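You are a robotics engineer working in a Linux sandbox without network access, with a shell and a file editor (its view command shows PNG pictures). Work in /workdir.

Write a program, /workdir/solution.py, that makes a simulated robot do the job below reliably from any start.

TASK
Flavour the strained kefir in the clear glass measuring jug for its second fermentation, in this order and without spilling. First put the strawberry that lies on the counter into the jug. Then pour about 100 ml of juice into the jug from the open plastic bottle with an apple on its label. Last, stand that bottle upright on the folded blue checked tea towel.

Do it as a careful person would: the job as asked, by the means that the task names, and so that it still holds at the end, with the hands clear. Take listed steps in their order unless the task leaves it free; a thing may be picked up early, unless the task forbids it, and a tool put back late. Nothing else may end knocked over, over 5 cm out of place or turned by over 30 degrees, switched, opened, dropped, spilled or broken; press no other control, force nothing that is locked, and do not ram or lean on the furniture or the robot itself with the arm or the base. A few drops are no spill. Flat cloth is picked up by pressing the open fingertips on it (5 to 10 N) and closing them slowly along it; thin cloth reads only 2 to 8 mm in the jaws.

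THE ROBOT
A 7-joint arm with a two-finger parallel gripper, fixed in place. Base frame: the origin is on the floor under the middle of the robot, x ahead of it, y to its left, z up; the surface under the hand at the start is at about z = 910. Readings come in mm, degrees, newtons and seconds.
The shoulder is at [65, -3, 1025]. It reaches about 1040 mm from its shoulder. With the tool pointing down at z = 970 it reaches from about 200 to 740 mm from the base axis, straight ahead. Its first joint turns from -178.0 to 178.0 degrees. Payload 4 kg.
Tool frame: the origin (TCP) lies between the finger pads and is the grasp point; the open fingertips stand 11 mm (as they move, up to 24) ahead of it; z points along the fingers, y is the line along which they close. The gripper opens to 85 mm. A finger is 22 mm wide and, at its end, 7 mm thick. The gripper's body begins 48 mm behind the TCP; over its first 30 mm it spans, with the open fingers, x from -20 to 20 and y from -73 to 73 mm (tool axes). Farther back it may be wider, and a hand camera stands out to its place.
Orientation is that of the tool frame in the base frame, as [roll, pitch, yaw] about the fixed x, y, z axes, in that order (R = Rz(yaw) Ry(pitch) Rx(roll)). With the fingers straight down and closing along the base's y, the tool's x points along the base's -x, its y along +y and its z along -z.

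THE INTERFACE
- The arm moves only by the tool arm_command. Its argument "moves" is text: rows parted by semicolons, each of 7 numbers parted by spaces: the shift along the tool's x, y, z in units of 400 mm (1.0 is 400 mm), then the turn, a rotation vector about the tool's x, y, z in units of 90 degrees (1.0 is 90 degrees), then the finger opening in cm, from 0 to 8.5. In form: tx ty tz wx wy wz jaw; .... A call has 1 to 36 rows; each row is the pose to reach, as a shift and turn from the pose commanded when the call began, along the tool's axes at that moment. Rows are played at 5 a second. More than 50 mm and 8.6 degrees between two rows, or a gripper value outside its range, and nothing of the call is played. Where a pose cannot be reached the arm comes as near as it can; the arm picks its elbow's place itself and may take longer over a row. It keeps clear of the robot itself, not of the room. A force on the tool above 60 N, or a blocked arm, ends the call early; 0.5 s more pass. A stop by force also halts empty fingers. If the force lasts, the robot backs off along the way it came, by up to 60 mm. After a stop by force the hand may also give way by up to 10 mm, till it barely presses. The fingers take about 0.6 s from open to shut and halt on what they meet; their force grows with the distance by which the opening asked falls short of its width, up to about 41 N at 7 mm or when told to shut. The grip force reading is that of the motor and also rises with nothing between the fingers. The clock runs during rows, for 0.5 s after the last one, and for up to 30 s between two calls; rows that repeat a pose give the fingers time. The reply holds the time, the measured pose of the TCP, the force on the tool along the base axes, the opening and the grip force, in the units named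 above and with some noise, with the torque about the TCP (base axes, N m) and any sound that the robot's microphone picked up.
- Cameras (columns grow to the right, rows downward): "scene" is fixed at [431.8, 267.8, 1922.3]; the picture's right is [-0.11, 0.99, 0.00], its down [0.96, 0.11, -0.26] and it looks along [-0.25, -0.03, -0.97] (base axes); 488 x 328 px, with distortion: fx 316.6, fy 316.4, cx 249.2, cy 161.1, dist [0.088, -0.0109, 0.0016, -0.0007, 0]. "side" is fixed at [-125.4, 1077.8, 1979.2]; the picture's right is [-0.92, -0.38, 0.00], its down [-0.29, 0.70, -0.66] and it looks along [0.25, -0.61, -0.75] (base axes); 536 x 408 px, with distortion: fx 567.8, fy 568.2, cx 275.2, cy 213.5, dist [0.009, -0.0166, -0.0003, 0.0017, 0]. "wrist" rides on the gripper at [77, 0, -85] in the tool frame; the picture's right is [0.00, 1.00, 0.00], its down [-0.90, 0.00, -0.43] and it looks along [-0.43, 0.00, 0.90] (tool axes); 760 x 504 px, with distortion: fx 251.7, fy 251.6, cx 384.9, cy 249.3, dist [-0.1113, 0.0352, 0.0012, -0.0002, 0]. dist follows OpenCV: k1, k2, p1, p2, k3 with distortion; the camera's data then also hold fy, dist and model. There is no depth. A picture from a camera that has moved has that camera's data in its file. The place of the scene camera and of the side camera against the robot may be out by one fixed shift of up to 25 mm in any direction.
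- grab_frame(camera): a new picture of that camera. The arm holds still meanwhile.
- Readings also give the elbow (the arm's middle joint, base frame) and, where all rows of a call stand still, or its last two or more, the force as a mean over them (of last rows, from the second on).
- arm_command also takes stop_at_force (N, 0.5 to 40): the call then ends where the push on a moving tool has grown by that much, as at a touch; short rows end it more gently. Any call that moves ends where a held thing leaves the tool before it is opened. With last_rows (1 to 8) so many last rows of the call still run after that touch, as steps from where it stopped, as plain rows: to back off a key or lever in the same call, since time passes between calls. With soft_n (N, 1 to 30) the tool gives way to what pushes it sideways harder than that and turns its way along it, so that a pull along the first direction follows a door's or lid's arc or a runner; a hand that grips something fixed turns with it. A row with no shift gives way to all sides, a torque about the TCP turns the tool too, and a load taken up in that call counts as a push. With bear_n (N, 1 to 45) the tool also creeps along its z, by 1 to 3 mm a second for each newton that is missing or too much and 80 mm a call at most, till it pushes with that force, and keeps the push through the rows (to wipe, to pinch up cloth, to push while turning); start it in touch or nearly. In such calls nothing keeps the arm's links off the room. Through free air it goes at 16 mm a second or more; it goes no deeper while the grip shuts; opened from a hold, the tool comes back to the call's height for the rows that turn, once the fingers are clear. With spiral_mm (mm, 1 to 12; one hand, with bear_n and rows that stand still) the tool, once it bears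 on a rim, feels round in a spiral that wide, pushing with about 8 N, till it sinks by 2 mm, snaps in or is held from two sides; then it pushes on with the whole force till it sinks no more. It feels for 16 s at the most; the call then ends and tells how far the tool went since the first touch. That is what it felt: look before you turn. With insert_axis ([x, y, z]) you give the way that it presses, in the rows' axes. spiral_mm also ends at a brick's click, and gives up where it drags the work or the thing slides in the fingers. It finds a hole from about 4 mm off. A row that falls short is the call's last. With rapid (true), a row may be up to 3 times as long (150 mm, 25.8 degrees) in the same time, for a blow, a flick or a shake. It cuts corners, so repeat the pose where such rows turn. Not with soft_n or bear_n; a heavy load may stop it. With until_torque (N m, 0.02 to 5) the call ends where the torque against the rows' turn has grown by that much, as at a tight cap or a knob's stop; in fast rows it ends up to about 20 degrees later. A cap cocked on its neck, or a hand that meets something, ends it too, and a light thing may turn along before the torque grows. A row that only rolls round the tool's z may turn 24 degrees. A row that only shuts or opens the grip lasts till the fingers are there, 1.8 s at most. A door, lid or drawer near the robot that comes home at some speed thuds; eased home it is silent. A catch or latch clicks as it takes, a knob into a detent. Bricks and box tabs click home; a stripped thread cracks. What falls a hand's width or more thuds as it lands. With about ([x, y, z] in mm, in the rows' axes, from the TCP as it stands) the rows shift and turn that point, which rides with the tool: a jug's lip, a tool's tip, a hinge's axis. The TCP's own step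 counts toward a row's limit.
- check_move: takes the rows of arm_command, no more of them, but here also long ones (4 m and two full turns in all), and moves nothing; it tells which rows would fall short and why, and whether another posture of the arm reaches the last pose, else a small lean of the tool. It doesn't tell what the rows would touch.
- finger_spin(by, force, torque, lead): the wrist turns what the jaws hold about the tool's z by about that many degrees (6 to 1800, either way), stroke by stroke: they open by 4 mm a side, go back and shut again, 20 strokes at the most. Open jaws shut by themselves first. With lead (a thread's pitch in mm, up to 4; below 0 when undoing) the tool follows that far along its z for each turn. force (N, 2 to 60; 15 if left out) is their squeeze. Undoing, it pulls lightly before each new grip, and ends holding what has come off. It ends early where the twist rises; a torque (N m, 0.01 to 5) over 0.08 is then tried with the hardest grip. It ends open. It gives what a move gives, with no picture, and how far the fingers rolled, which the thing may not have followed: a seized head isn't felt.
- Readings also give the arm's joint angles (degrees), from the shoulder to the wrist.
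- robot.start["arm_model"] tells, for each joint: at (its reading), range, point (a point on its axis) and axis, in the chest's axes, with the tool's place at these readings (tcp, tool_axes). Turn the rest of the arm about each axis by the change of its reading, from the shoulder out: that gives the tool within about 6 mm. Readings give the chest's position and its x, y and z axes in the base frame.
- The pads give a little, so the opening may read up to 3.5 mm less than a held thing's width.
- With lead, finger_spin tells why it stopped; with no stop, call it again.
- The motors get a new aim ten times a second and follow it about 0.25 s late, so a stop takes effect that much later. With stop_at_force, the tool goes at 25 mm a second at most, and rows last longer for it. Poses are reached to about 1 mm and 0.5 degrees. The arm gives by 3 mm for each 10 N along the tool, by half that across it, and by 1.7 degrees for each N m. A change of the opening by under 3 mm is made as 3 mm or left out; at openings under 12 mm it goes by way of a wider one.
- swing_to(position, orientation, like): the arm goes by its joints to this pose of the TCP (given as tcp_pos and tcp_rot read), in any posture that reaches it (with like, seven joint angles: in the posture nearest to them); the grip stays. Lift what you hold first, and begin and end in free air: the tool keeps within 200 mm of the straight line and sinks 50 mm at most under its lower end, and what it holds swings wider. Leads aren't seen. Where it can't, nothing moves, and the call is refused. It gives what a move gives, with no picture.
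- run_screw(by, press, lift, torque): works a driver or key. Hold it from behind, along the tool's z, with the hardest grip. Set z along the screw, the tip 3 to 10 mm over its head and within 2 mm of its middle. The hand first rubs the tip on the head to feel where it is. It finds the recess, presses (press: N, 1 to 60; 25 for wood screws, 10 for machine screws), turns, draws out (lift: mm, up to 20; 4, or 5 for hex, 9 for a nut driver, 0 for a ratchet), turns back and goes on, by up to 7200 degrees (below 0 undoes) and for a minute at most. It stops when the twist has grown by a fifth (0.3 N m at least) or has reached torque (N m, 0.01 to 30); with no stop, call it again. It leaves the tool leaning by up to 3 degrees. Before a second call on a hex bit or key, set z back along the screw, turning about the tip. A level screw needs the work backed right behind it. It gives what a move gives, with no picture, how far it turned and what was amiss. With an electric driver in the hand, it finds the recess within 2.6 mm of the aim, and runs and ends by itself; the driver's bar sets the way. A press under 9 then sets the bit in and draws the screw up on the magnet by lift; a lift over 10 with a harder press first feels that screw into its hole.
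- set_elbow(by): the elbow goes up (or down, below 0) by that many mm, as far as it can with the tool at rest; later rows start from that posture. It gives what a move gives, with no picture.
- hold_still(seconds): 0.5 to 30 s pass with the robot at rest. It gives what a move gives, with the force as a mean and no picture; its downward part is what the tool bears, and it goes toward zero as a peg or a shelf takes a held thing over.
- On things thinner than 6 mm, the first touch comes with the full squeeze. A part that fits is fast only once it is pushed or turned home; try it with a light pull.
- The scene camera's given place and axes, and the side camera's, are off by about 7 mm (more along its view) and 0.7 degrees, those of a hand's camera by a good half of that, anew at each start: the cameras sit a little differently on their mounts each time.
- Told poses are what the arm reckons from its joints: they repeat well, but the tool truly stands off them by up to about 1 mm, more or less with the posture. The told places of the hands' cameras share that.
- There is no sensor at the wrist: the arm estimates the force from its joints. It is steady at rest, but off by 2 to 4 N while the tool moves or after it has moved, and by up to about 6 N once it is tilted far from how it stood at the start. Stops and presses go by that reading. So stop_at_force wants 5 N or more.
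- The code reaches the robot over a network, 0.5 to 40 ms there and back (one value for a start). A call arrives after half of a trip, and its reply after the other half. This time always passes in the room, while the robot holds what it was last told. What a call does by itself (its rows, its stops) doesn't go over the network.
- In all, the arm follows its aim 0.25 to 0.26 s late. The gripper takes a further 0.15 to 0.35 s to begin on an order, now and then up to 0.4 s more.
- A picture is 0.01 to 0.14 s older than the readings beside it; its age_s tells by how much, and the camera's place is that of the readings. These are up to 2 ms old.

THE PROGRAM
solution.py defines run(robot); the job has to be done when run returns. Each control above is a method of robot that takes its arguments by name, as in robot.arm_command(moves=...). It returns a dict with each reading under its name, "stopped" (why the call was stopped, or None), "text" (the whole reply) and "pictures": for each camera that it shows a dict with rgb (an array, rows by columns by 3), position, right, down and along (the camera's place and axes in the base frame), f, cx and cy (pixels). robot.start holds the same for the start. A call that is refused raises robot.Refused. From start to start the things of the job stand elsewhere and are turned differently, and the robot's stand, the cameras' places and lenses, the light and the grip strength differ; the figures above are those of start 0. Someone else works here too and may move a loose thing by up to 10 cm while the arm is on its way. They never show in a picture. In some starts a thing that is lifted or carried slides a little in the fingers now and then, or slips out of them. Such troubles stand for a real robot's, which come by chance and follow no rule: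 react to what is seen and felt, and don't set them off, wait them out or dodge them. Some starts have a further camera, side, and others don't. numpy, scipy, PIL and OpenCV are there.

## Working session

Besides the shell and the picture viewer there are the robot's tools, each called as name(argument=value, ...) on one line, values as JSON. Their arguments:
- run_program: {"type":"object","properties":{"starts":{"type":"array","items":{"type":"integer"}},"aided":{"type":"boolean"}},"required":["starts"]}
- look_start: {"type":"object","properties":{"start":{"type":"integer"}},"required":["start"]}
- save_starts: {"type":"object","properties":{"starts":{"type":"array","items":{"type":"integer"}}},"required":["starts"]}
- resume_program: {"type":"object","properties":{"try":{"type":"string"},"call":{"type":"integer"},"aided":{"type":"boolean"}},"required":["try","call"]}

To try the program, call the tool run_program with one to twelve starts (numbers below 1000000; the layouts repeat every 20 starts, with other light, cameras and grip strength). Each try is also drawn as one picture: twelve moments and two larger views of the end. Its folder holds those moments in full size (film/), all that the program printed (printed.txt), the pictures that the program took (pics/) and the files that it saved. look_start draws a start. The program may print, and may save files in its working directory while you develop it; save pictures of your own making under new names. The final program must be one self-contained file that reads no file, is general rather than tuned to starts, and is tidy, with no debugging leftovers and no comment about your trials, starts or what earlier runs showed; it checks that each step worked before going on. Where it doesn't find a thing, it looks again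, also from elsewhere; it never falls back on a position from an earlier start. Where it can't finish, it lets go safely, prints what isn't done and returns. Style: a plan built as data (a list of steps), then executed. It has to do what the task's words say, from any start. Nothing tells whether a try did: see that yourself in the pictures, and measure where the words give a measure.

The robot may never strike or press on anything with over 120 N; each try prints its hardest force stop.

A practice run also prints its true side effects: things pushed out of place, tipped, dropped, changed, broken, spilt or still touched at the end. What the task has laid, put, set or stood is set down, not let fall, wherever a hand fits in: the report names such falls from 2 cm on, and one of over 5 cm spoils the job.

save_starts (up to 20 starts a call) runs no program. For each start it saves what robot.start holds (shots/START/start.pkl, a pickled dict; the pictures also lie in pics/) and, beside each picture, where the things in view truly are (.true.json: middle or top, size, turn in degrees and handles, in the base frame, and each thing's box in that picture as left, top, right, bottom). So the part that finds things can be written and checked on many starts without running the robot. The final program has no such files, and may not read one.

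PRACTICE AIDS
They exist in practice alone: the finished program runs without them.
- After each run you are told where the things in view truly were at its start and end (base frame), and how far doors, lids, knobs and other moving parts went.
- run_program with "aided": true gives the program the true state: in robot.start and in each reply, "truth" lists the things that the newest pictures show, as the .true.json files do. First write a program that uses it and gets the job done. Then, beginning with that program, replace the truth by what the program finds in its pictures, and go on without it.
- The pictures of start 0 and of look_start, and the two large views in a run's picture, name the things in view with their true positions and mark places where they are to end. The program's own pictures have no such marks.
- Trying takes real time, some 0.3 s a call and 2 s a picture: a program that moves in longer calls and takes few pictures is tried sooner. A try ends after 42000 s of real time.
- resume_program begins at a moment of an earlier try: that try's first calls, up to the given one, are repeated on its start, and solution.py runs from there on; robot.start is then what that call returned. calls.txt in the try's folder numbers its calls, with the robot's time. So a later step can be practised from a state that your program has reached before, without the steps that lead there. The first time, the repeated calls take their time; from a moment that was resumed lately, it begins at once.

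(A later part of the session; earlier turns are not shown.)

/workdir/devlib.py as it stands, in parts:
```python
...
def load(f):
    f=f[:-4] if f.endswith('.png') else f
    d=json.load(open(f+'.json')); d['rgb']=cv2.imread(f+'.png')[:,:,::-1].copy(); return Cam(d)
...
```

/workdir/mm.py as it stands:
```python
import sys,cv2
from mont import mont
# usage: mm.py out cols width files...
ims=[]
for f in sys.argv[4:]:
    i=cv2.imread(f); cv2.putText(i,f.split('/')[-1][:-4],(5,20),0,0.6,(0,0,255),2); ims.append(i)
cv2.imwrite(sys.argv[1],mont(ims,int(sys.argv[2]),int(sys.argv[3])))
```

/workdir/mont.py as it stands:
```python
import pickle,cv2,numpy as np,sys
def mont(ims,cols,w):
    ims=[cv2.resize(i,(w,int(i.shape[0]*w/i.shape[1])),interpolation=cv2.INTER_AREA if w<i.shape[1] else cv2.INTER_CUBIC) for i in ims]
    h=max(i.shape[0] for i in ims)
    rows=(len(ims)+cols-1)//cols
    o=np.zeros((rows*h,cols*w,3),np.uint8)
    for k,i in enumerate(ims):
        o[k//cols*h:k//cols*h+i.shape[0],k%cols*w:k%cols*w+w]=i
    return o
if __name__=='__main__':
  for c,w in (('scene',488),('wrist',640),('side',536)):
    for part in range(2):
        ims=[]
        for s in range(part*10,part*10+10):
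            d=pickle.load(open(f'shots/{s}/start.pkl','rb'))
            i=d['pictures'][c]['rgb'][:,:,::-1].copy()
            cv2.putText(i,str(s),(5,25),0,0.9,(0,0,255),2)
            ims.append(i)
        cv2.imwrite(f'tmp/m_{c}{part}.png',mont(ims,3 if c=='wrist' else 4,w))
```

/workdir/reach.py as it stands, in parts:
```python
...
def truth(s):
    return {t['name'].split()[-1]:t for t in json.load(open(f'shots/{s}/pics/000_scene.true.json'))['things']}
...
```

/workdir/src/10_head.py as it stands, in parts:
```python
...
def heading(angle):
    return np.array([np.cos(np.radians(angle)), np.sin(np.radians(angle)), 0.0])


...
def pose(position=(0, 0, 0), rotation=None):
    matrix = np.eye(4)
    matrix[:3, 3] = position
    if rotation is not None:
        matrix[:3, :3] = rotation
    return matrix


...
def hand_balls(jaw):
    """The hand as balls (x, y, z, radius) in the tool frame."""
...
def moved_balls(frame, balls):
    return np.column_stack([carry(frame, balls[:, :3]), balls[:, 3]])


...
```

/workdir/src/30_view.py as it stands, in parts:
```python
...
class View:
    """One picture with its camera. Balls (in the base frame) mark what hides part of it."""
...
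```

View /workdir/runs/010_start0/film.png

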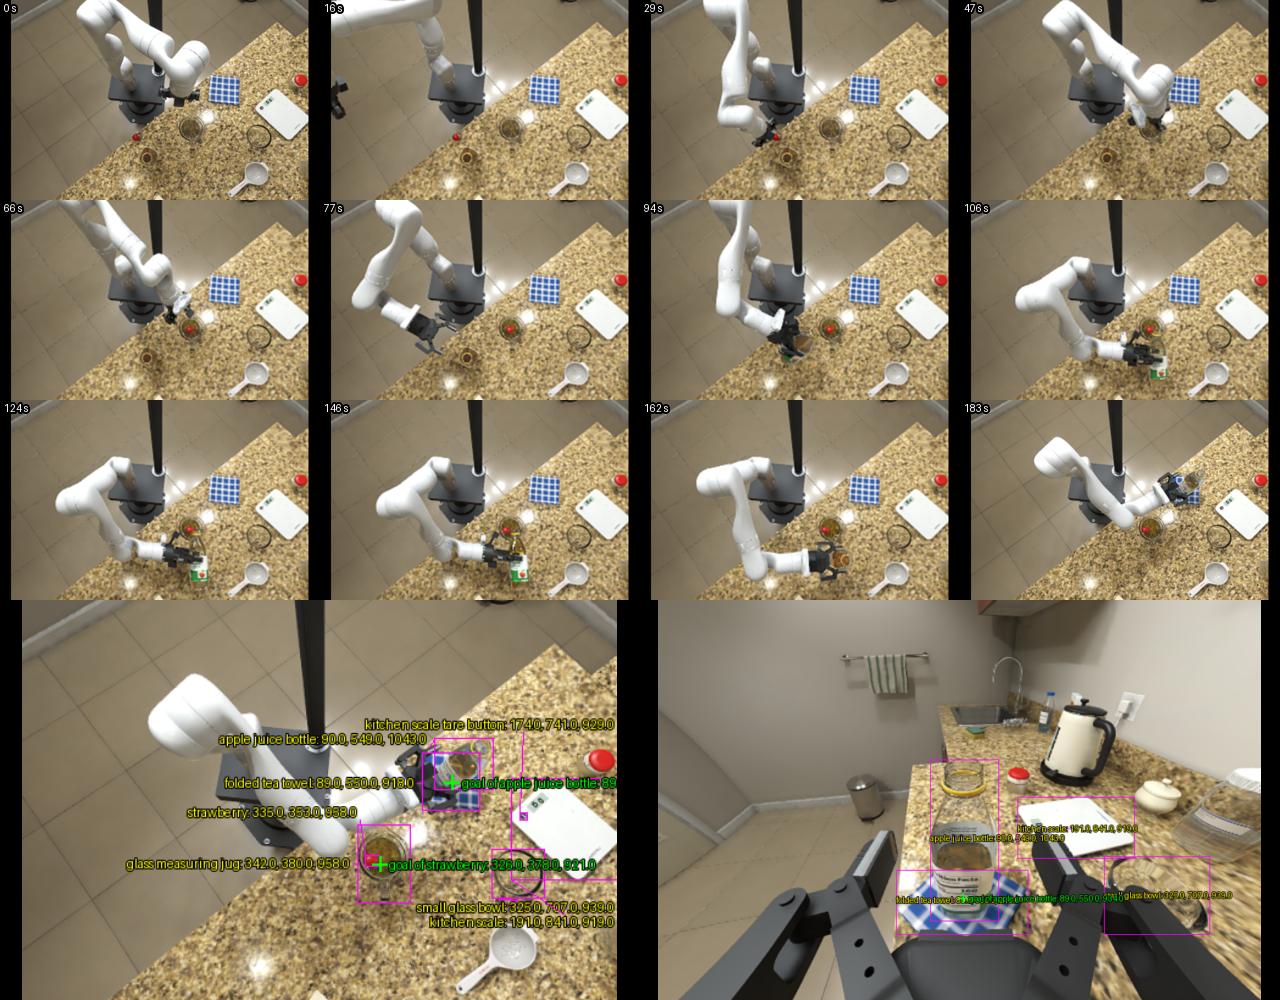

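```bash
cd /workdir; cut -c1-200 runs/010_start0/printed.txt | grep -v '^ *$' | sed "s/'<module>'//; s/'//g" | sed -n '14,200p' | cut -c1-170
```

```text
12 swing [travel, view_from, pick_berry] t 18.5 [401.3, -65.6, 1179.0] F [-0.3, 0.7, -1.0] w 56.4 0.2 q [-10, -15, 1, 100, 0, 67, 0]
13 swing [travel, view_from, pick_berry] t 20.4 [326.8, 87.3, 1055.1] F [0.1, 0.2, -0.3] w 56.4 0.0 q [17, -23, 0, 128, -1, 48, 1]
14 PIC 5 wrist [view_from, pick_berry]
15 swing [travel, pick_berry] t 23.6 [346.3, 90.5, 1050.6] F [-0.6, 1.1, -0.8] w 56.4 0.1 q [14, -15, 0, 122, -4, 53, -39]
16 swing [travel, pick_berry] t 26.3 [367.7, 94.1, 1044.5] F [-1.3, 0.7, -0.3] w 56.1 0.0 q [6, -7, -4, 115, -8, 59, -78]
17 swing [travel, pick_berry] t 29.0 [390.6, 95.2, 1035.9] F [0.2, 0.8, 0.1] w 56.1 0.1 q [3, 1, -4, 109, -11, 64, -120]
18 arm_c [pick_berry] t 29.8 [390.5, 95.3, 1036.0] F [0.12, 0.78, 0.04] w 56.4 0.0 q [3, 1, -4, 109, -11, 64, -120]
19 PIC 6 wrist [pick_berry, ]
20 arm_c [pick_berry] t 31.0 [390.5, 95.9, 985.5] F [-0.5, 0.7, 0.0] w 56.4 0.0 q [3, 4, -4, 115, -12, 54, -118]
21 PIC 7 wrist [pick_berry, ]
22 arm_c [pick_berry] t 32.2 [395.2, 105.7, 936.3] F [-1.6, -0.3, 0.3] w 56.1 0.1 q [8, 9, -1, 120, -14, 44, -117]
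23 PIC 8 wrist [pick_berry, ]
24 arm_c [set_jaw, pick_berry, ] t 33.5 [395.1, 105.6, 936.5] F [-1.57, -0.11, 0.29] w 39.3 0.1 q [8, 9, -1, 120, -14, 44, -117]
25 arm_c [set_jaw, pick_berry, ] t 34.7 [395.1, 105.6, 936.6] F [-1.56, -0.11, 0.3] w 37.2 0.2 q [8, 9, -1, 120, -14, 44, -117]
26 arm_c [set_jaw, pick_berry, ] t 36.3 [395.1, 105.7, 936.6] F [-1.54, -0.11, 0.3] w 36.0 0.0 q [8, 9, -1, 120, -14, 44, -117]
27 arm_c [set_jaw, pick_berry, ] t 37.4 [395.1, 105.6, 936.6] F [-1.55, -0.1, 0.3] w 34.5 0.0 q [8, 9, -1, 120, -14, 44, -117]
28 arm_c [set_jaw, pick_berry, ] t 38.8 [395.1, 105.6, 936.6] F [-1.57, -0.08, 0.34] w 33.3 1.3 q [8, 9, -1, 120, -14, 44, -117]
29 arm_c [set_jaw, pick_berry, ] t 40.9 [395.1, 105.6, 936.8] F [-1.54, -0.11, 0.48] w 32.4 2.7 q [8, 9, -1, 120, -14, 44, -117]
   TRUTH strawberry [393.0, 101.0, 1023.0] -120.0 3
30 arm_c [pick_berry] t 42.8 [390.1, 96.0, 1036.1] F [-1.2, 0.9, -0.7] w 32.4 2.7 q [7, 1, 0, 109, -11, 64, -120]
31 PIC 9 wrist [pick_berry, ]
STEP drop_berry
   TRUTH strawberry [386.0, 101.0, 1094.0] -122.0 8
32 swing [travel, drop_berry] t 44.4 [380.3, 94.8, 1106.4] F [-2.1, 0.2, -0.9] w 32.4 2.7 q [7, -11, -1, 109, -11, 64, -120]
   TRUTH strawberry [313.0, 366.0, 1165.0] -68.0 15
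33 swing [travel, drop_berry] t 47.2 [313.1, 360.5, 1178.4] F [-1.0, -0.3, 0.1] w 32.4 2.2 q [51, 9, -4, 73, 1, 86, -115]
   TRUTH strawberry [325.0, 382.0, 1070.0] -65.0 17
34 swing [travel, drop_berry] t 48.5 [325.8, 378.2, 1083.9] F [-0.9, -0.2, 0.3] w 32.4 2.1 q [54, 21, 0, 74, 0, 85, -115]
35 PIC 10 wrist [drop_berry, ]
   TRUTH strawberry [325.0, 382.0, 1014.0] -65.0 17
36 arm_c [drop_berry] t 50.1 [326.0, 378.3, 1028.5] F [-0.6, -0.3, -0.7] w 32.4 2.8 q [54, 22, 0, 82, 0, 76, -115]
37 PIC 11 wrist [drop_berry, ]
   TRUTH strawberry [325.0, 381.0, 965.0] -65.0 17
38 arm_c [drop_berry] t 52.1 [326.1, 377.6, 978.7] F [-0.1, 0.9, 1.2] w 32.4 2.7 q [54, 24, 0, 88, 0, 67, -114]
   TRUTH strawberry [327.0, 377.0, 946.0] -69.0 39
39 arm_c [set_jaw, drop_berry, ] t 53.3 [326.1, 377.6, 978.8] F [-0.18, 0.96, 1.12] w 38.7 0.0 q [54, 24, 0, 88, 0, 67, -114]
40 hold_ [wait, drop_berry, ] t 54.3 [326.1, 377.6, 978.8] F [-0.19, 0.95, 1.18] w 38.7 0.0 q [54, 24, 0, 88, 0, 67, -114]
41 arm_c [drop_berry] t 56.2 [326.0, 378.1, 1084.9] F [-2.0, 1.0, -0.8] w 38.7 0.0 q [54, 21, 0, 74, 0, 86, -115]
42 PIC 12 wrist [drop_berry, ]
43 arm_c [set_jaw, drop_berry, ] t 57.8 [325.9, 378.1, 1083.8] F [-1.65, 0.65, 0.01] w 85.2 0.0 q [54, 21, 0, 74, 0, 85, -114]
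44 swing [travel, view_from, drop_berry] t 60.5 [314.4, 360.6, 1091.5] F [-0.6, 1.1, 0.0] w 85.2 0.0 q [52, 11, -3, 86, 0, 73, -77]
45 swing [travel, view_from, drop_berry] t 63.2 [299.3, 339.6, 1095.1] F [-0.2, 1.6, -0.5] w 85.2 0.0 q [48, 2, -6, 99, 0, 62, -38]
46 swing [travel, view_from, drop_berry] t 65.9 [283.0, 316.5, 1094.5] F [-0.5, 1.8, 0.1] w 85.2 0.1 q [49, -8, -5, 111, -2, 50, 2]
47 PIC 13 wrist [view_from, drop_berry]
STEP grasp_bottle
48 swing [travel, view_from, grasp_bottle] t 68.3 [311.6, 115.9, 1186.7] F [-1.8, 4.4, -3.0] w 85.2 0.1 q [24, -45, 0, 129, -2, 39, 2]
49 PIC 14 wrist [view_from, grasp_bottle]
50 swing [travel, grasp_bottle] t 71.4 [479.4, 48.0, 1330.2] F [-3.3, 6.1, -3.9] w 85.2 0.0 q [5, -28, 0, 126, 26, -4, -4]
51 swing [travel, grasp_bottle] t 74.4 [528.7, 104.2, 1316.0] F [-3.7, 4.6, -0.9] w 85.2 0.1 q [-13, -12, 1, 123, 70, -48, -27]
52 swing [travel, grasp_bottle] t 77.3 [419.6, 117.8, 1193.8] F [-3.7, 2.3, 0.5] w 85.2 0.0 q [-33, 5, 1, 120, 107, -92, -41]
53 swing [travel, grasp_bottle] t 78.6 [445.2, 101.4, 1141.9] F [-5.0, 2.4, 0.6] w 85.2 0.0 q [-33, 17, 1, 120, 107, -92, -41]
54 arm_c [grasp_bottle] t 79.3 [445.1, 101.5, 1142.2] F [-5.06, 2.43, 0.78] w 85.2 0.1 q [-33, 17, 1, 120, 107, -92, -41]
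55 PIC 15 wrist [grasp_bottle, ]
56 arm_c [grasp_bottle] t 81.1 [445.3, 101.4, 1052.4] F [-3.6, 2.8, 0.3] w 85.2 0.0 q [-33, 29, 1, 126, 106, -87, -24]
57 PIC 16 wrist [grasp_bottle, ]
58 arm_c [grasp_bottle] t 82.5 [461.5, 146.6, 1041.4] F [-4.7, 1.8, -0.6] w 85.2 0.1 q [-27, 30, -2, 128, 99, -81, -22]
59 PIC 17 wrist [grasp_bottle, ]
60 arm_c [grasp_bottle] t 83.9 [477.4, 191.5, 1031.6] F [-5.1, 1.9, -1.2] w 85.2 0.1 q [-21, 32, -6, 128, 91, -76, -20]
61 PIC 18 wrist [grasp_bottle, ]
62 arm_c [set_jaw, grasp_bottle, ] t 85.5 [477.2, 190.7, 1032.0] F [-4.99, 1.96, -0.75] w 67.5 29.7 q [-21, 32, -6, 128, 91, -77, -20]
63 PIC 19 wrist [grasp_bottle, ]
   TRUTH apple juice bottle [479.0, 192.0, 1041.0] 70.0 0
64 arm_c [grasp_bottle] t 86.7 [477.7, 190.4, 1046.7] F [-4.1, 2.3, -5.3] w 68.1 25.2 q [-22, 30, -6, 128, 92, -77, -23]
   TRUTH apple juice bottle [478.0, 193.0, 1152.0] 70.0 0
65 arm_c [grasp_bottle] t 88.8 [477.5, 191.1, 1157.0] F [-5.0, 2.8, -6.5] w 68.1 25.4 q [-22, 15, -6, 120, 96, -79, -46]
66 hold_ [wait, grasp_bottle, ] t 90.3 [477.6, 191.1, 1156.6] F [-4.95, 2.75, -6.45] w 68.1 25.1 q [-22, 15, -6, 120, 96, -79, -46]
67 PIC 20 wrist [grasp_bottle, ]
STEP pour
   TRUTH apple juice bottle [425.0, 243.0, 1148.0] 75.0 40
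68 arm_c [peek, pour] t 94.2 [421.9, 243.6, 1152.6] F [-1.9, 1.3, -6.3] w 68.1 25.6 q [-14, -2, -12, 118, 111, -62, -37]
69 PIC 21 wrist [peek, pour]
   TRUTH apple juice bottle [460.0, 402.0, 1088.0] 100.0 30
70 arm_c [pour] t 100.4 [457.3, 399.7, 1092.8] F [-4.0, 1.9, -3.7] w 68.1 25.0 q [-1, 35, -20, 105, 96, -68, -12]
   TRUTH apple juice bottle [448.0, 400.0, 1070.0] 100.0 60
71 arm_c [pour] t 103.0 [443.3, 396.9, 1073.1] F [-6.3, 2.3, -3.8] w 68.1 25.5 q [-2, 37, -21, 114, 87, -68, 30]
72 PIC 22 wrist [pour, ]
73 arm_c [meter, pour] t 103.7 [445.2, 397.6, 1071.8] F [-6.2, 1.5, -4.4] w 68.1 26.2 q [-2, 38, -21, 114, 86, -68, 36]
74 hold_ [wait, meter, pour] t 104.8 [445.6, 397.6, 1071.4] F [-6.56, 1.64, -4.68] w 68.1 25.9 q [-2, 38, -21, 114, 86, -68, 36]
75 hold_ [wait, meter, pour] t 105.8 [445.5, 397.6, 1071.5] F [-6.58, 1.62, -4.66] w 68.1 26.3 q [-2, 38, -21, 114, 86, -68, 36]
76 hold_ [wait, meter, pour] t 106.8 [445.5, 397.6, 1071.5] F [-6.58, 1.62, -4.65] w 68.1 26.1 q [-2, 38, -21, 114, 86, -68, 36]
77 arm_c [meter, pour] t 107.6 [446.5, 397.7, 1070.2] F [-5.1, 2.3, -4.0] w 68.1 25.9 q [-2, 38, -22, 114, 85, -68, 39]
78 hold_ [wait, meter, pour] t 108.6 [446.6, 397.7, 1070.3] F [-5.02, 2.31, -4.09] w 68.1 26.3 q [-2, 38, -22, 114, 85, -68, 39]
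79 hold_ [wait, meter, pour] t 109.6 [446.6, 397.7, 1070.3] F [-5.02, 2.3, -4.1] w 68.1 25.8 q [-2, 38, -22, 114, 85, -68, 39]
80 hold_ [wait, meter, pour] t 110.7 [446.6, 397.7, 1070.3] F [-5.04, 2.3, -4.12] w 68.1 25.8 q [-2, 38, -22, 114, 85, -68, 39]
   TRUTH apple juice bottle [453.0, 401.0, 1070.0] 99.0 68
81 arm_c [meter, pour] t 111.4 [447.8, 397.9, 1071.6] F [-5.1, 2.0, -6.1] w 68.1 26.5 q [-2, 38, -22, 114, 85, -68, 41]
82 hold_ [wait, meter, pour] t 112.4 [447.7, 397.9, 1071.5] F [-5.17, 2.03, -6.11] w 68.1 26.0 q [-2, 38, -22, 114, 85, -68, 41]
83 hold_ [wait, meter, pour] t 113.5 [447.7, 397.9, 1071.5] F [-5.17, 2.01, -6.12] w 68.1 25.7 q [-2, 38, -22, 114, 85, -68, 41]
84 hold_ [wait, meter, pour] t 114.5 [447.7, 397.9, 1071.5] F [-5.19, 2.01, -6.12] w 68.1 26.5 q [-2, 38, -22, 114, 85, -68, 41]
85 arm_c [meter, pour] t 115.2 [449.0, 398.2, 1072.3] F [-4.7, 1.9, -5.5] w 68.1 26.1 q [-2, 38, -22, 114, 85, -68, 43]
86 hold_ [wait, meter, pour] t 116.3 [448.9, 398.1, 1072.4] F [-4.79, 1.91, -5.41] w 68.1 26.0 q [-2, 38, -22, 114, 85, -68, 43]
87 hold_ [wait, meter, pour] t 117.3 [448.9, 398.1, 1072.3] F [-4.8, 1.92, -5.41] w 68.1 25.9 q [-2, 38, -22, 114, 85, -68, 43]
88 hold_ [wait, meter, pour] t 118.3 [448.9, 398.1, 1072.3] F [-4.81, 1.93, -5.4] w 68.1 26.4 q [-2, 38, -22, 114, 85, -68, 43]
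89 arm_c [meter, pour] t 119.1 [448.9, 398.1, 1072.0] F [-4.4, 1.8, -5.6] w 68.1 26.1 q [-2, 39, -22, 114, 84, -69, 46]
90 hold_ [wait, meter, pour] t 120.1 [448.9, 398.2, 1072.1] F [-4.45, 1.8, -5.6] w 68.1 26.9 q [-2, 39, -22, 114, 84, -69, 46]
91 hold_ [wait, meter, pour] t 121.2 [448.9, 398.2, 1072.1] F [-4.46, 1.79, -5.63] w 68.1 25.9 q [-2, 39, -22, 114, 84, -69, 46]
92 hold_ [wait, meter, pour] t 122.2 [448.9, 398.2, 1072.1] F [-4.48, 1.79, -5.63] w 68.1 26.3 q [-2, 39, -22, 114, 84, -69, 46]
93 arm_c [meter, pour] t 122.9 [450.5, 398.5, 1072.0] F [-4.9, 1.8, -4.6] w 68.1 26.1 q [-2, 39, -22, 114, 84, -69, 48]
94 hold_ [wait, meter, pour] t 124.0 [450.4, 398.5, 1072.1] F [-4.93, 1.77, -4.61] w 68.1 26.5 q [-2, 39, -22, 114, 84, -69, 48]
95 hold_ [wait, meter, pour] t 125.0 [450.4, 398.5, 1072.1] F [-4.93, 1.77, -4.6] w 68.1 26.5 q [-2, 39, -22, 114, 84, -69, 48]
96 hold_ [wait, meter, pour] t 126.0 [450.4, 398.5, 1072.1] F [-4.95, 1.77, -4.59] w 68.1 26.5 q [-2, 39, -22, 114, 84, -69, 48]
97 arm_c [meter, pour] t 126.9 [450.6, 398.5, 1071.6] F [-5.6, 0.3, -3.7] w 68.1 26.4 q [-2, 39, -22, 114, 84, -69, 50]
98 hold_ [wait, meter, pour] t 127.9 [450.7, 398.6, 1071.2] F [-5.56, 0.21, -3.84] w 68.1 26.6 q [-2, 39, -22, 114, 84, -69, 50]
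99 hold_ [wait, meter, pour] t 129.0 [450.7, 398.6, 1071.3] F [-5.54, 0.22, -3.83] w 68.1 26.5 q [-2, 39, -22, 114, 84, -69, 50]
100 hold_ [wait, meter, pour] t 130.0 [450.7, 398.6, 1071.3] F [-5.53, 0.21, -3.82] w 68.1 26.7 q [-2, 39, -22, 114, 84, -69, 50]
101 arm_c [meter, pour] t 130.7 [450.8, 398.7, 1071.0] F [-5.3, 2.0, -4.7] w 68.1 26.5 q [-2, 40, -22, 115, 84, -70, 53]
102 hold_ [wait, meter, pour] t 131.8 [450.8, 398.7, 1071.1] F [-5.29, 2.01, -4.79] w 68.1 26.3 q [-2, 40, -22, 115, 84, -70, 53]
103 hold_ [wait, meter, pour] t 132.8 [450.9, 398.6, 1071.1] F [-5.28, 1.99, -4.8] w 68.1 26.5 q [-2, 40, -22, 115, 84, -70, 53]
104 hold_ [wait, meter, pour] t 133.8 [450.9, 398.6, 1071.1] F [-5.31, 1.98, -4.8] w 68.1 26.2 q [-2, 40, -22, 115, 84, -70, 53]
105 arm_c [meter, pour] t 134.6 [451.1, 398.7, 1069.7] F [-5.7, 2.1, -4.1] w 68.1 26.7 q [-2, 40, -22, 115, 84, -70, 55]
106 hold_ [wait, meter, pour] t 135.6 [451.2, 398.6, 1069.7] F [-5.73, 2.13, -4.14] w 68.1 26.1 q [-2, 40, -22, 115, 84, -70, 55]
107 hold_ [wait, meter, pour] t 136.6 [451.2, 398.6, 1069.7] F [-5.74, 2.11, -4.14] w 68.1 26.7 q [-2, 40, -22, 115, 84, -70, 55]
108 hold_ [wait, meter, pour] t 137.7 [451.2, 398.6, 1069.7] F [-5.76, 2.1, -4.15] w 68.1 27.0 q [-2, 40, -22, 115, 84, -70, 55]
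109 arm_c [meter, pour] t 138.4 [451.9, 398.7, 1070.0] F [-4.6, 1.9, -5.7] w 68.1 26.0 q [-2, 40, -22, 114, 84, -70, 57]
   TRUTH strawberry [332.0, 375.0, 947.0] -56.0 49
110 hold_ [wait, meter, pour] t 139.4 [451.9, 398.6, 1069.9] F [-4.75, 1.84, -5.57] w 68.1 26.5 q [-2, 40, -22, 114, 84, -70, 57]
   TRUTH strawberry [335.0, 370.0, 948.0] -70.0 40
111 hold_ [wait, meter, pour] t 140.5 [451.9, 398.6, 1069.9] F [-4.77, 1.85, -5.51] w 68.1 26.2 q [-2, 40, -22, 114, 84, -70, 57]
   TRUTH strawberry [336.0, 361.0, 948.0] -74.0 37
112 hold_ [wait, meter, pour] t 141.5 [451.8, 398.6, 1069.9] F [-4.78, 1.86, -5.43] w 68.1 25.7 q [-2, 40, -22, 114, 84, -70, 57]
113 hold_ [wait, meter, pour] t 142.5 [451.9, 398.6, 1069.9] F [-4.77, 1.86, -5.36] w 68.1 26.3 q [-2, 40, -22, 114, 84, -70, 57]
114 hold_ [wait, meter, pour] t 143.6 [451.9, 398.6, 1069.9] F [-4.78, 1.86, -5.31] w 68.1 25.4 q [-2, 40, -22, 114, 84, -70, 57]
115 hold_ [wait, meter, pour] t 144.6 [451.8, 398.6, 1069.9] F [-4.76, 1.87, -5.26] w 68.1 25.8 q [-2, 40, -22, 114, 84, -70, 57]
116 hold_ [wait, meter, pour] t 145.6 [451.8, 398.6, 1069.9] F [-4.77, 1.88, -5.23] w 68.1 26.2 q [-2, 40, -22, 114, 84, -70, 57]
117 arm_c [meter, pour] t 146.4 [451.9, 398.8, 1071.0] F [-4.4, 1.8, -4.9] w 68.1 26.7 q [-2, 40, -22, 114, 84, -70, 58]
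   TRUTH strawberry [335.0, 357.0, 953.0] -75.0 40
118 hold_ [wait, meter, pour] t 147.4 [451.9, 398.8, 1071.0] F [-4.35, 1.79, -4.8] w 68.1 26.2 q [-2, 40, -22, 114, 84, -70, 58]
119 hold_ [wait, meter, pour] t 148.5 [451.9, 398.7, 1071.0] F [-4.33, 1.79, -4.76] w 68.1 25.9 q [-2, 40, -22, 114, 84, -70, 58]
120 hold_ [wait, meter, pour] t 149.5 [451.9, 398.7, 1071.0] F [-4.33, 1.79, -4.72] w 68.1 26.5 q [-2, 40, -22, 114, 84, -70, 58]
121 arm_c [meter, pour] t 150.2 [452.0, 398.7, 1070.9] F [-5.1, 2.5, -3.8] w 68.1 26.1 q [-2, 41, -22, 114, 83, -71, 60]
122 hold_ [wait, meter, pour] t 151.3 [452.0, 398.8, 1071.0] F [-5.05, 2.44, -3.81] w 68.1 26.8 q [-2, 41, -22, 114, 83, -71, 60]
123 hold_ [wait, meter, pour] t 152.3 [452.0, 398.8, 1071.0] F [-5.03, 2.44, -3.69] w 68.1 26.1 q [-2, 41, -22, 114, 83, -71, 60]
   TRUTH strawberry [336.0, 354.0, 958.0] -76.0 43
124 hold_ [wait, meter, pour] t 153.3 [452.0, 398.8, 1071.0] F [-5.03, 2.44, -3.61] w 68.1 25.8 q [-2, 41, -22, 114, 83, -71, 60]
   TRUTH apple juice bottle [448.0, 400.0, 1071.0] 100.0 60
125 arm_c [meter, pour] t 154.9 [443.5, 397.3, 1073.8] F [-4.2, 3.2, -5.1] w 68.1 26.0 q [-3, 37, -22, 114, 87, -68, 31]
   TRUTH apple juice bottle [459.0, 402.0, 1088.0] 100.0 30
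126 arm_c [pour] t 157.6 [456.8, 399.5, 1092.8] F [-5.6, 2.5, -3.7] w 68.1 26.2 q [-2, 35, -21, 106, 95, -68, -11]
   TRUTH apple juice bottle [457.0, 401.0, 1147.0] 100.0 1
127 arm_c [pour] t 159.8 [457.2, 399.0, 1157.2] F [-4.4, 1.7, -4.2] w 68.1 25.3 q [-1, 31, -19, 96, 103, -74, -57]
128 hold_ [wait, pour, ] t 161.8 [457.2, 398.9, 1156.8] F [-4.43, 1.66, -4.11] w 68.1 25.5 q [-1, 31, -19, 96, 103, -74, -56]
129 PIC 23 wrist [pour, ]
STEP stand_bottle
   TRUTH apple juice bottle [257.0, 479.0, 1145.0] 107.0 41
130 arm_c [peek, stand_bottle] t 166.9 [250.5, 478.5, 1153.2] F [-3.6, 0.8, -2.4] w 68.1 25.2 q [16, 7, -28, 110, 112, -48, -43]
131 PIC 24 wrist [peek, stand_bottle]
   TRUTH apple juice bottle [89.0, 551.0, 1147.0] 127.0 1
132 arm_c [stand_bottle] t 171.9 [90.2, 549.0, 1157.0] F [-3.6, -0.9, -2.4] w 68.1 25.5 q [28, 23, -36, 112, 91, -56, -48]
133 PIC 25 wrist [stand_bottle, ]
   TRUTH apple juice bottle [89.0, 551.0, 1053.0] 127.0 1
134 arm_c [stand_bottle] t 173.7 [89.8, 549.0, 1068.5] F [-4.1, 0.4, -2.8] w 68.1 25.8 q [30, 35, -34, 118, 84, -54, -29]
   TRUTH apple juice bottle [89.0, 551.0, 1043.0] 127.0 1
135 arm_c [stand_bottle] t 175.7 [89.8, 548.8, 1059.0] F [-3.6, 0.6, -1.4] w 68.1 25.4 q [31, 36, -34, 118, 84, -54, -26] stopped in row 7: the force on the tool changed 
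136 hold_ [wait, stand_bottle, ] t 176.7 [89.8, 548.9, 1059.0] F [-3.64, 0.48, -1.82] w 68.1 25.6 q [31, 36, -34, 118, 84, -54, -26]
137 arm_c [set_jaw, stand_bottle, ] t 178.4 [89.5, 549.1, 1058.7] F [-3.81, 0.24, 1.74] w 85.2 0.0 q [31, 36, -34, 118, 84, -54, -26]
138 hold_ [wait, stand_bottle, ] t 179.5 [89.5, 549.1, 1058.8] F [-4.01, 0.11, 2.8] w 85.2 0.0 q [31, 36, -34, 118, 84, -54, -26]
139 arm_c [stand_bottle] t 181.6 [141.0, 481.2, 1068.7] F [-4.5, 0.1, 1.1] w 85.2 0.0 q [19, 32, -32, 121, 95, -62, -31]
140 arm_c [stand_bottle] t 182.9 [141.3, 480.6, 1148.8] F [-4.6, 0.3, 0.0] w 85.2 0.1 q [16, 22, -33, 116, 99, -67, -47]
141 PIC 26 wrist [stand_bottle, ]
POURED 98.23563817576957
```

```bash
cd /workdir; ls runs/010_start0/pics | head -8; python3 mm.py tmp/a.png 4 480 $(ls runs/010_start0/pics/*wrist.png | sed -n '2,14p'); python3 mm.py tmp/b.png 4 480 $(ls runs/010_start0/pics/*wrist.png | sed -n '15,27p'); grep -h -E 'POURED' runs/010*/printed.txt; ls -l --time-style=full-iso runs/010*/printed.txt runs/009*/printed.txt runs/008*/printed.txt
```

```text
000_scene.json
000_scene.png
000_side.json
000_side.png
000_wrist.json
000_wrist.png
005_wrist.json
005_wrist.png
POURED 98.23563817576957
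POURED 98.795381478868
POURED 99.53553668907456
-rw-r--r-- 1 agent agent  4826 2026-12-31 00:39:41.211587938 +0000 runs/008_start0/printed.txt
-rw-r--r-- 1 agent agent  5058 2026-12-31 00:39:41.201839191 +0000 runs/008_start16/printed.txt
-rw-r--r-- 1 agent agent  5617 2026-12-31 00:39:48.093786210 +0000 runs/008_start8/printed.txt
-rw-r--r-- 1 agent agent  5019 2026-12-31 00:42:25.921720328 +0000 runs/009_start8/printed.txt
-rw-r--r-- 1 agent agent 20765 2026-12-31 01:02:14.893256665 +0000 runs/010_start0/printed.txt
-rw-r--r-- 1 agent agent 19838 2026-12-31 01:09:17.565274493 +0000 runs/010_start16/printed.txt
-rw-r--r-- 1 agent agent 20361 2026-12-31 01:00:18.017251735 +0000 runs/010_start8/printed.txt
```

View /workdir/tmp/a.png

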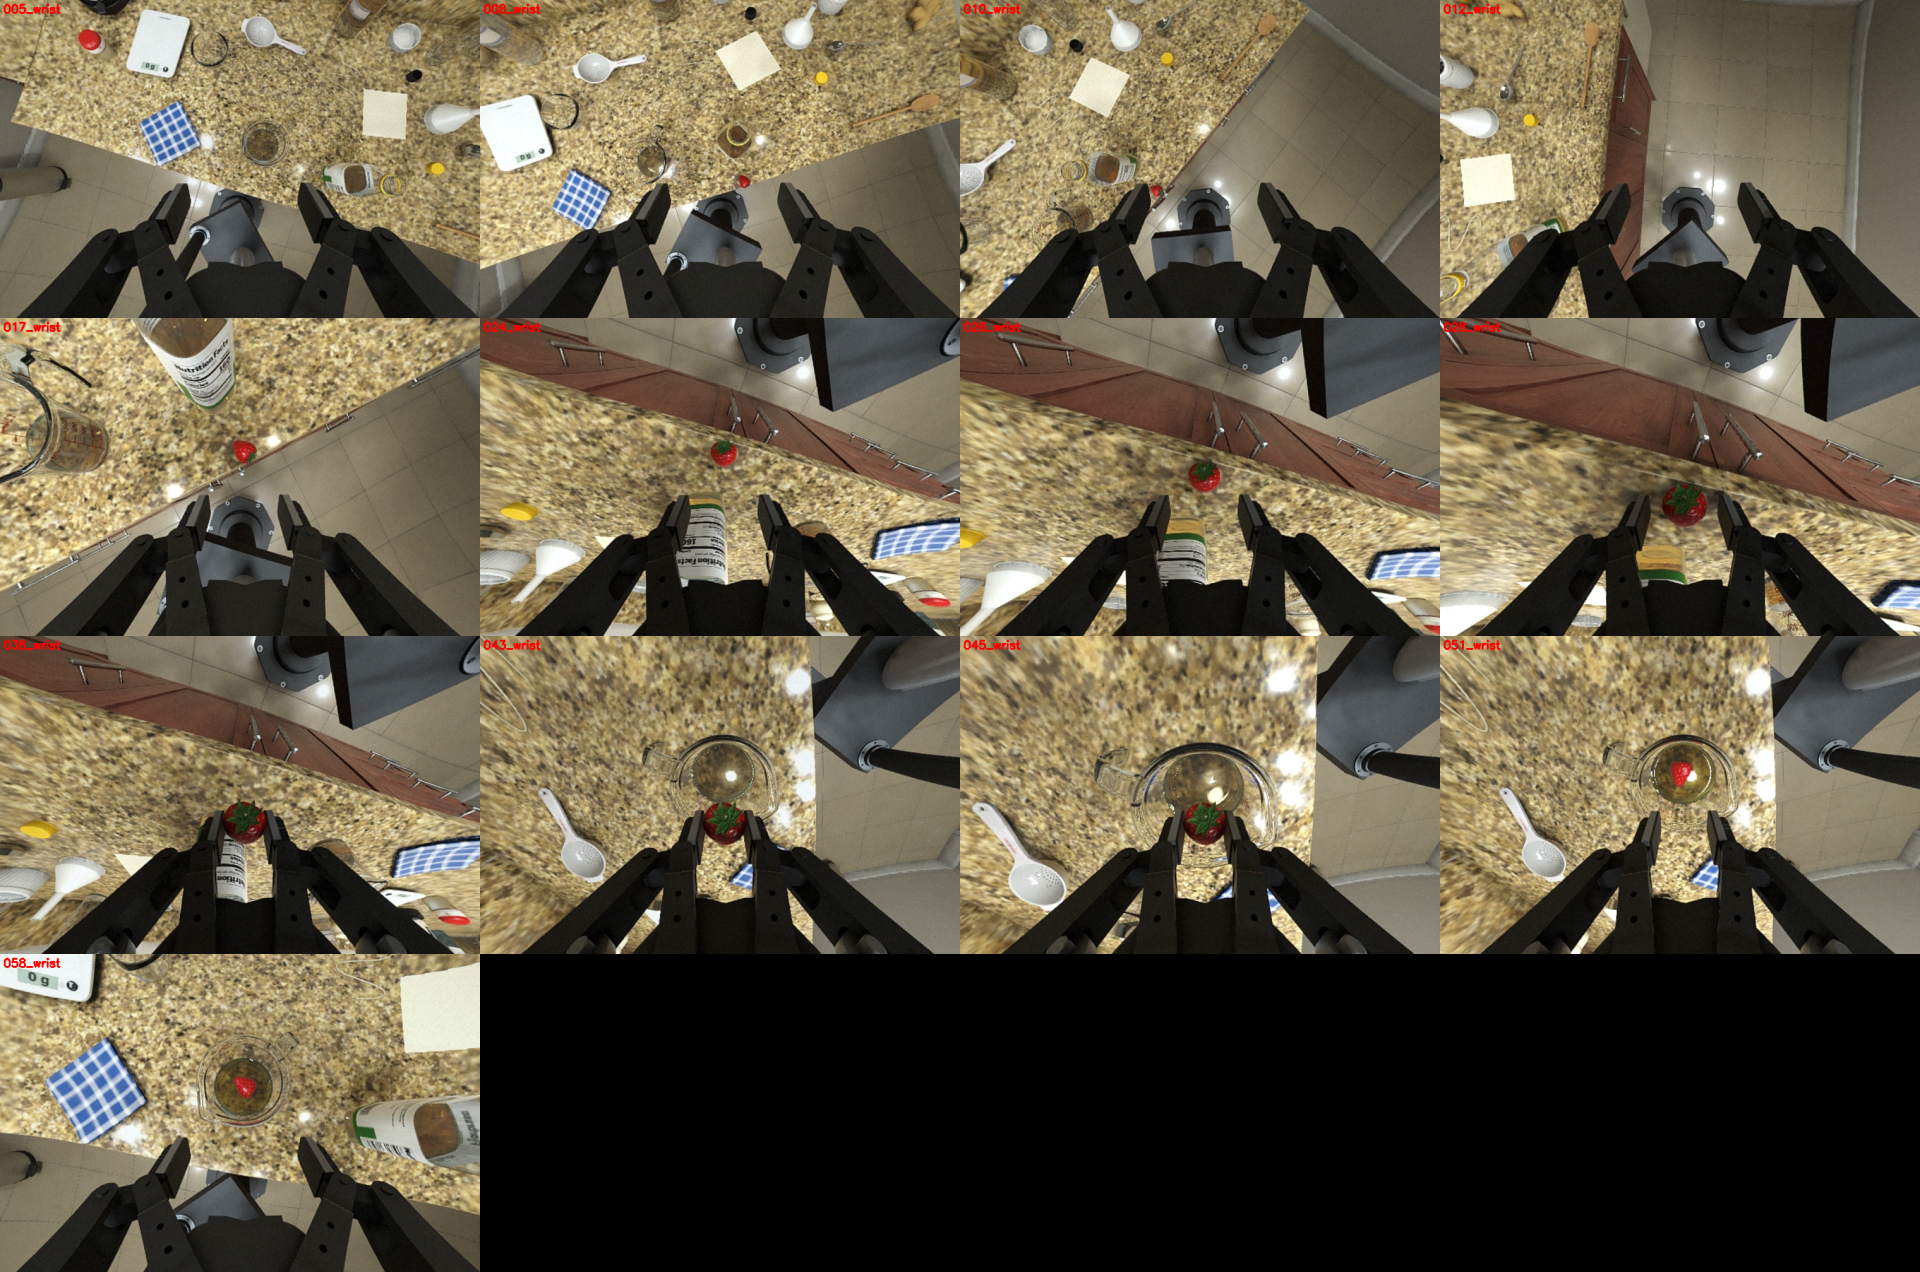

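View /workdir/tmp/b.png

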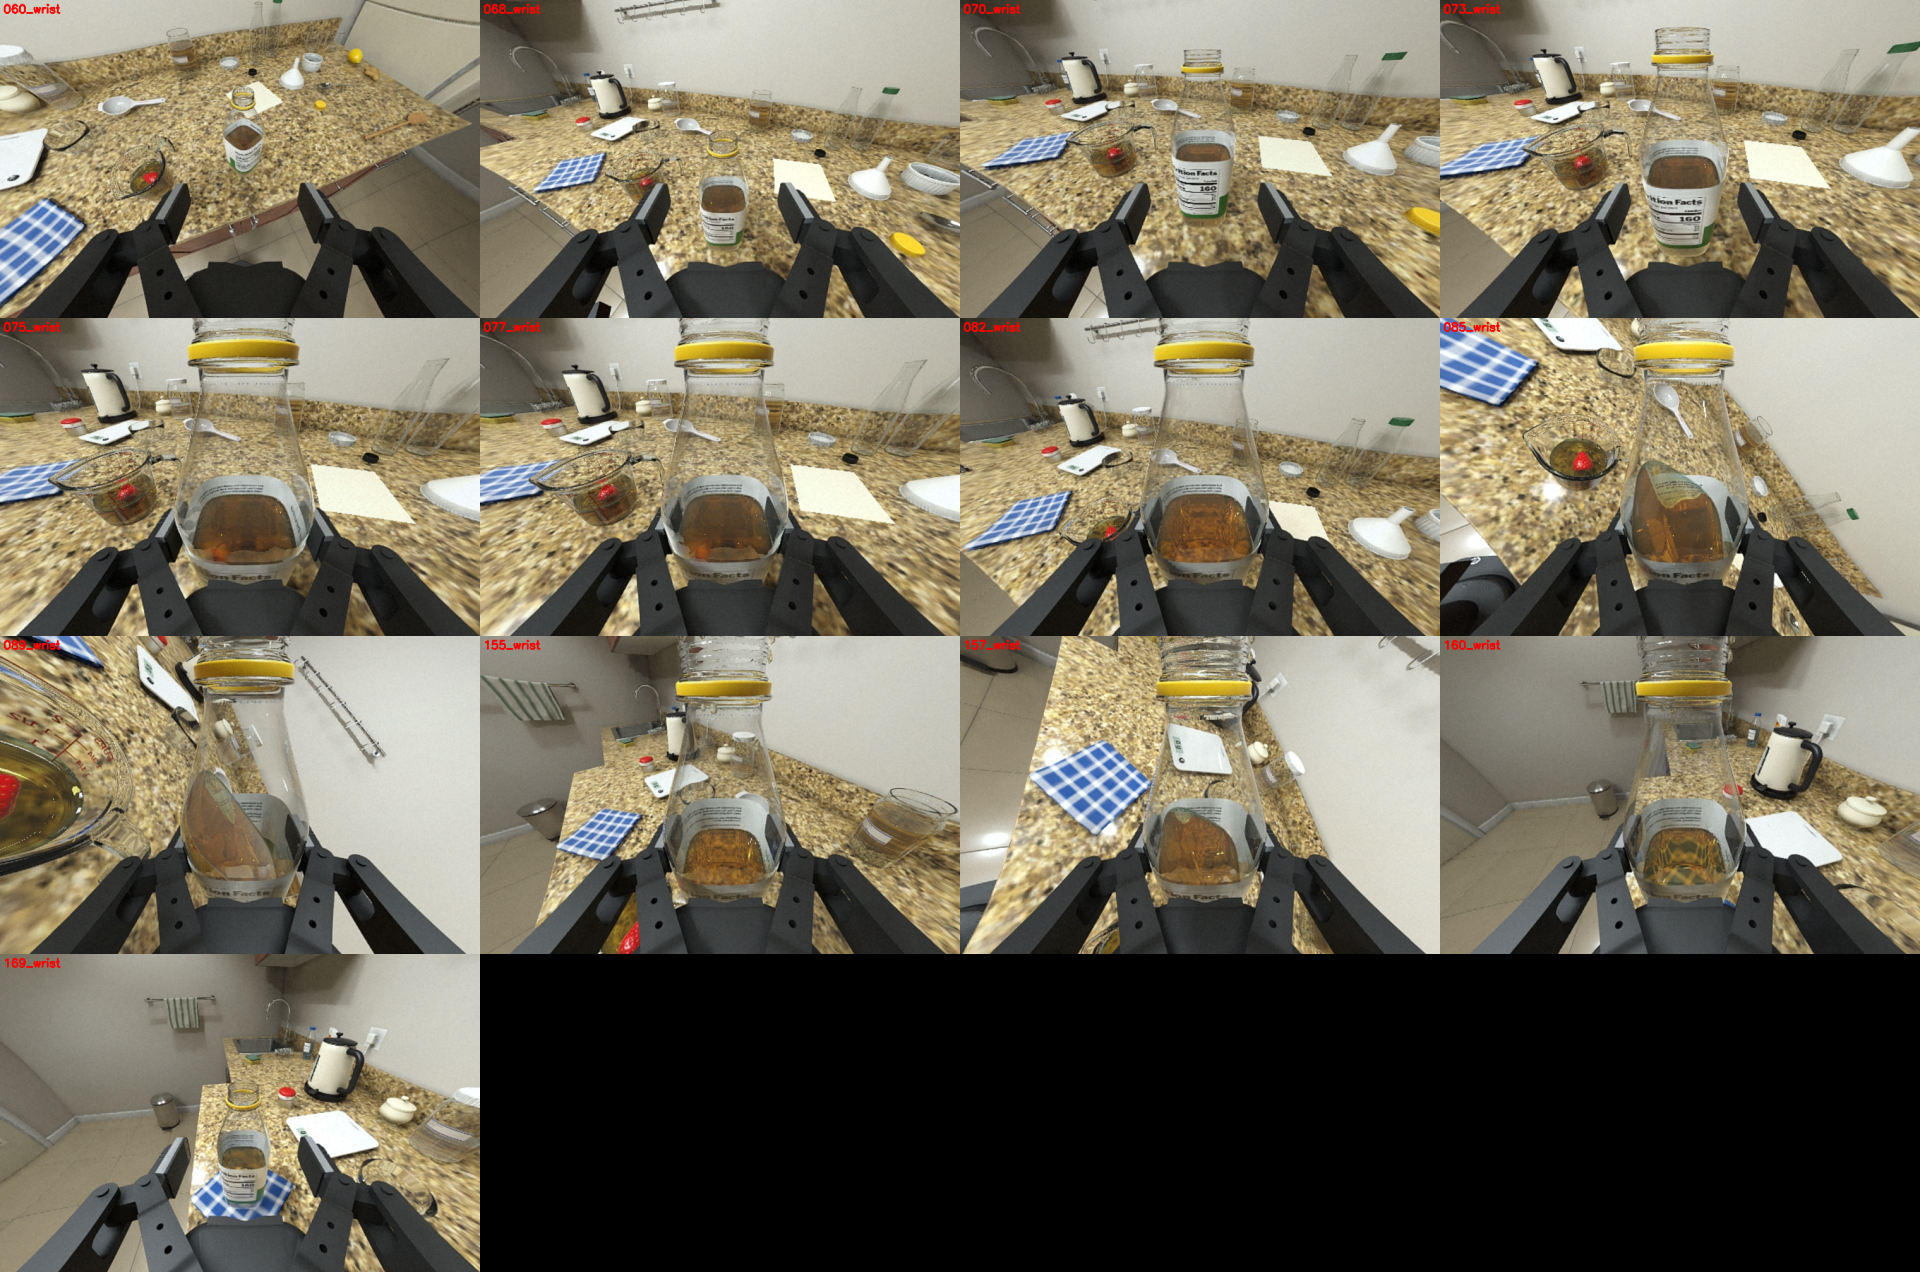

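```bash
cd /workdir
cat > lab.py <<'E'
"""offline helpers on the real sources"""
import json,glob,pickle,os,sys,time
for _f in sorted(glob.glob('/workdir/src/*.py')): exec(compile(open(_f).read(),_f,'exec'))
np.set_printoptions(precision=1,suppress=True,linewidth=200)
from mont import mont
NAMES={'strawberry':'strawberry','jug':'glass measuring jug','bottle':'apple juice bottle','towel':'folded tea towel'}
def picture(f):
    d=json.load(open(f[:-4]+'.json')); d['rgb']=cv2.imread(f)[:,:,::-1].copy(); return d
def tool_of(p,r): return pose(p,Rotation.from_euler('xyz',r,degrees=True).as_matrix())
def truth_thing(truth,name):
    t=truth[NAMES[name]]; p=np.array(t['centre'],float); p[2]=910
    if name=='jug': p-=16*heading(t['yaw'])
    return p,t['yaw']
class Run:
    def __init__(s,d):
        s.d=d; s.k=int(d.split('start')[-1]); s.log=json.load(open(d+'/log.json'))
        s.files=sorted(glob.glob(d+'/pics/*wrist.png'))
        s.first=s.files.pop(0); s.log=[l for l in s.log if l['cam']=='wrist']; s.mount=np.eye(4); s.cache={}
    def start_view(s):
        st=pickle.load(open(f'/workdir/shots/{s.k%20}/start.pkl','rb')); p=picture(s.first)
        return s.make(p,tool_of(st['tcp_pos'],st['tcp_rot']),85)
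    def make(s,p,tool,jaw,held=None):
        balls=hand_balls(jaw)
        v=View(p,s.mount,moved_balls(tool,balls)); v.tool=tool; return v
    def view(s,i):
        l=s.log[i]
        if i not in s.cache: s.cache[i]=s.make(picture(s.files[i]),tool_of(l['tcp'],l['rot']),l['jaw'])
        v=s.cache[i]; v.mount=s.mount; v.log=l; v.name=s.d.split('/')[-1]+':%d'%i; return v
    def where(s,*who): return [i for i,l in enumerate(s.log) if all(w in l['who'] for w in who)]
def runs(pat='*'): return [Run(d) for d in sorted(glob.glob('/workdir/runs/'+pat)) if os.path.exists(d+'/log.json') and int(d.split('/')[-1][:3])>=10]
E
python3 - <<'E'
from lab import *
for k in range(20):
    st=pickle.load(open(f'shots/{k}/start.pkl','rb')); p=st['pictures']['wrist']; v=View(p)
    c=np.linalg.inv(tool_of(st['tcp_pos'],st['tcp_rot']))@v.told
    rgb=p['rgb']
    print(k,c[:3,3],c[:3,2]*100,rgb.shape,round(p['f']),round(p['cx']),round(p['cy']),np.array(p['dist'])[:2]*100,'tcp',st['tcp_pos'],st['tcp_rot'][2], np.median(rgb[:200].reshape(-1,3),0))
print(st.keys())
E
```

```text
0 [ 78.1   0.2 -85.2] [-42.9  -0.   90.3] (504, 760, 3) 252 385 249 [-11.1   3.5] tcp [243.1, 287.6, 1216.9] 180.0 [152. 143. 121.]
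1 [ 78.1  -0.8 -84.9] [-42.9  -0.1  90.3] (504, 760, 3) 252 385 249 [-11.1   3.5] tcp [406.6, 183.3, 1217.3] -179.9 [134. 119.  92.]
2 [ 76.7   0.5 -85.1] [-42.9  -0.1  90.3] (504, 760, 3) 252 385 249 [-11.1   3.5] tcp [373.4, 43.2, 1217.0] 179.9 [154. 133. 105.]
3 [ 77.1   1.  -85. ] [-43.    0.1  90.3] (504, 760, 3) 252 385 249 [-11.1   3.5] tcp [375.3, 26.2, 1217.4] -180.0 [120. 106.  82.]
4 [ 77.7  -0.3 -84.9] [-43.1  -0.2  90.2] (504, 760, 3) 252 385 249 [-11.1   3.5] tcp [375.6, 29.9, 1239.0] 180.0 [106.  90.  70.]
5 [ 77.4  -0.8 -84.9] [-43.   -0.1  90.3] (504, 760, 3) 252 385 249 [-11.1   3.5] tcp [333.9, 315.9, 1217.2] 180.0 [ 97. 102.  87.]
6 [ 76.7   0.8 -84.9] [-43.   -0.1  90.3] (504, 760, 3) 252 385 249 [-11.1   3.5] tcp [340.9, 159.3, 1250.1] -180.0 [120. 108.  86.]
7 [ 77.2  -0.9 -85. ] [-43.2  -0.2  90.2] (504, 760, 3) 252 385 249 [-11.1   3.5] tcp [358.7, 116.4, 1217.7] -180.0 [134. 115.  90.]
8 [ 77.1  -0.6 -84.8] [-42.9   0.1  90.3] (504, 760, 3) 252 385 249 [-11.1   3.5] tcp [167.8, -336.8, 1247.1] 180.0 [117. 106.  90.]
9 [ 77.4   0.7 -85. ] [-43.   -0.1  90.3] (504, 760, 3) 252 385 249 [-11.1   3.5] tcp [377.0, 259.5, 1217.3] -180.0 [128. 108.  79.]
10 [ 77.6   0.5 -85.1] [-43.   -0.   90.3] (504, 760, 3) 252 385 249 [-11.1   3.5] tcp [108.9, 360.2, 1217.1] 180.0 [156. 141. 109.]
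11 [ 77.5  -0.2 -85. ] [-43.1   0.1  90.2] (504, 760, 3) 252 385 249 [-11.1   3.5] tcp [272.0, -260.3, 1217.1] 180.0 [95. 82. 69.]
12 [ 76.6  -1.1 -84.9] [-43.   -0.1  90.3] (504, 760, 3) 252 385 249 [-11.1   3.5] tcp [289.5, 240.2, 1275.0] 180.0 [127. 111.  86.]
13 [ 77.8   0.6 -84.9] [-42.9   0.1  90.3] (504, 760, 3) 252 385 249 [-11.1   3.5] tcp [304.1, 221.4, 1217.1] -180.0 [100.  87.  66.]
14 [ 77.4   0.4 -85.2] [-43.    0.1  90.3] (504, 760, 3) 252 385 249 [-11.1   3.5] tcp [169.9, 336.3, 1217.2] 180.0 [162.5 137.  100. ]
15 [ 80.2   0.3 -83. ] [-42.9   0.   90.3] (504, 760, 3) 252 385 249 [-11.1   3.5] tcp [414.9, 198.9, 1216.7] -179.8 [135. 114.  82.]
16 [ 77.3   1.  -85.2] [-43.    0.   90.3] (504, 760, 3) 252 385 249 [-11.1   3.5] tcp [185.2, 327.7, 1217.3] 180.0 [151. 132.  99.]
17 [ 78.3   0.2 -85.3] [-42.9   0.1  90.3] (504, 760, 3) 252 385 249 [-11.1   3.5] tcp [369.4, 75.4, 1217.2] 179.8 [100.  79.  58.]
18 [ 76.1   0.1 -84.5] [-43.3   0.1  90.1] (504, 760, 3) 252 385 249 [-11.1   3.5] tcp [156.7, 341.8, 1251.2] -179.9 [155. 131.  94.]
19 [ 76.9   1.  -85.4] [-43.    0.1  90.3] (504, 760, 3) 252 385 249 [-11.1   3.5] tcp [207.8, 313.6, 1217.4] -179.9 [144. 127.  93.]
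dict_keys(['stopped', 'text', 'clock', 'tcp_pos', 'tcp_rot', 'wrist_force', 'moment', 'gripper_width', 'grip_force', 'joint angles', 'elbow', 'chest position', 'chest axes', 'pictures', 'arm_model'])
```

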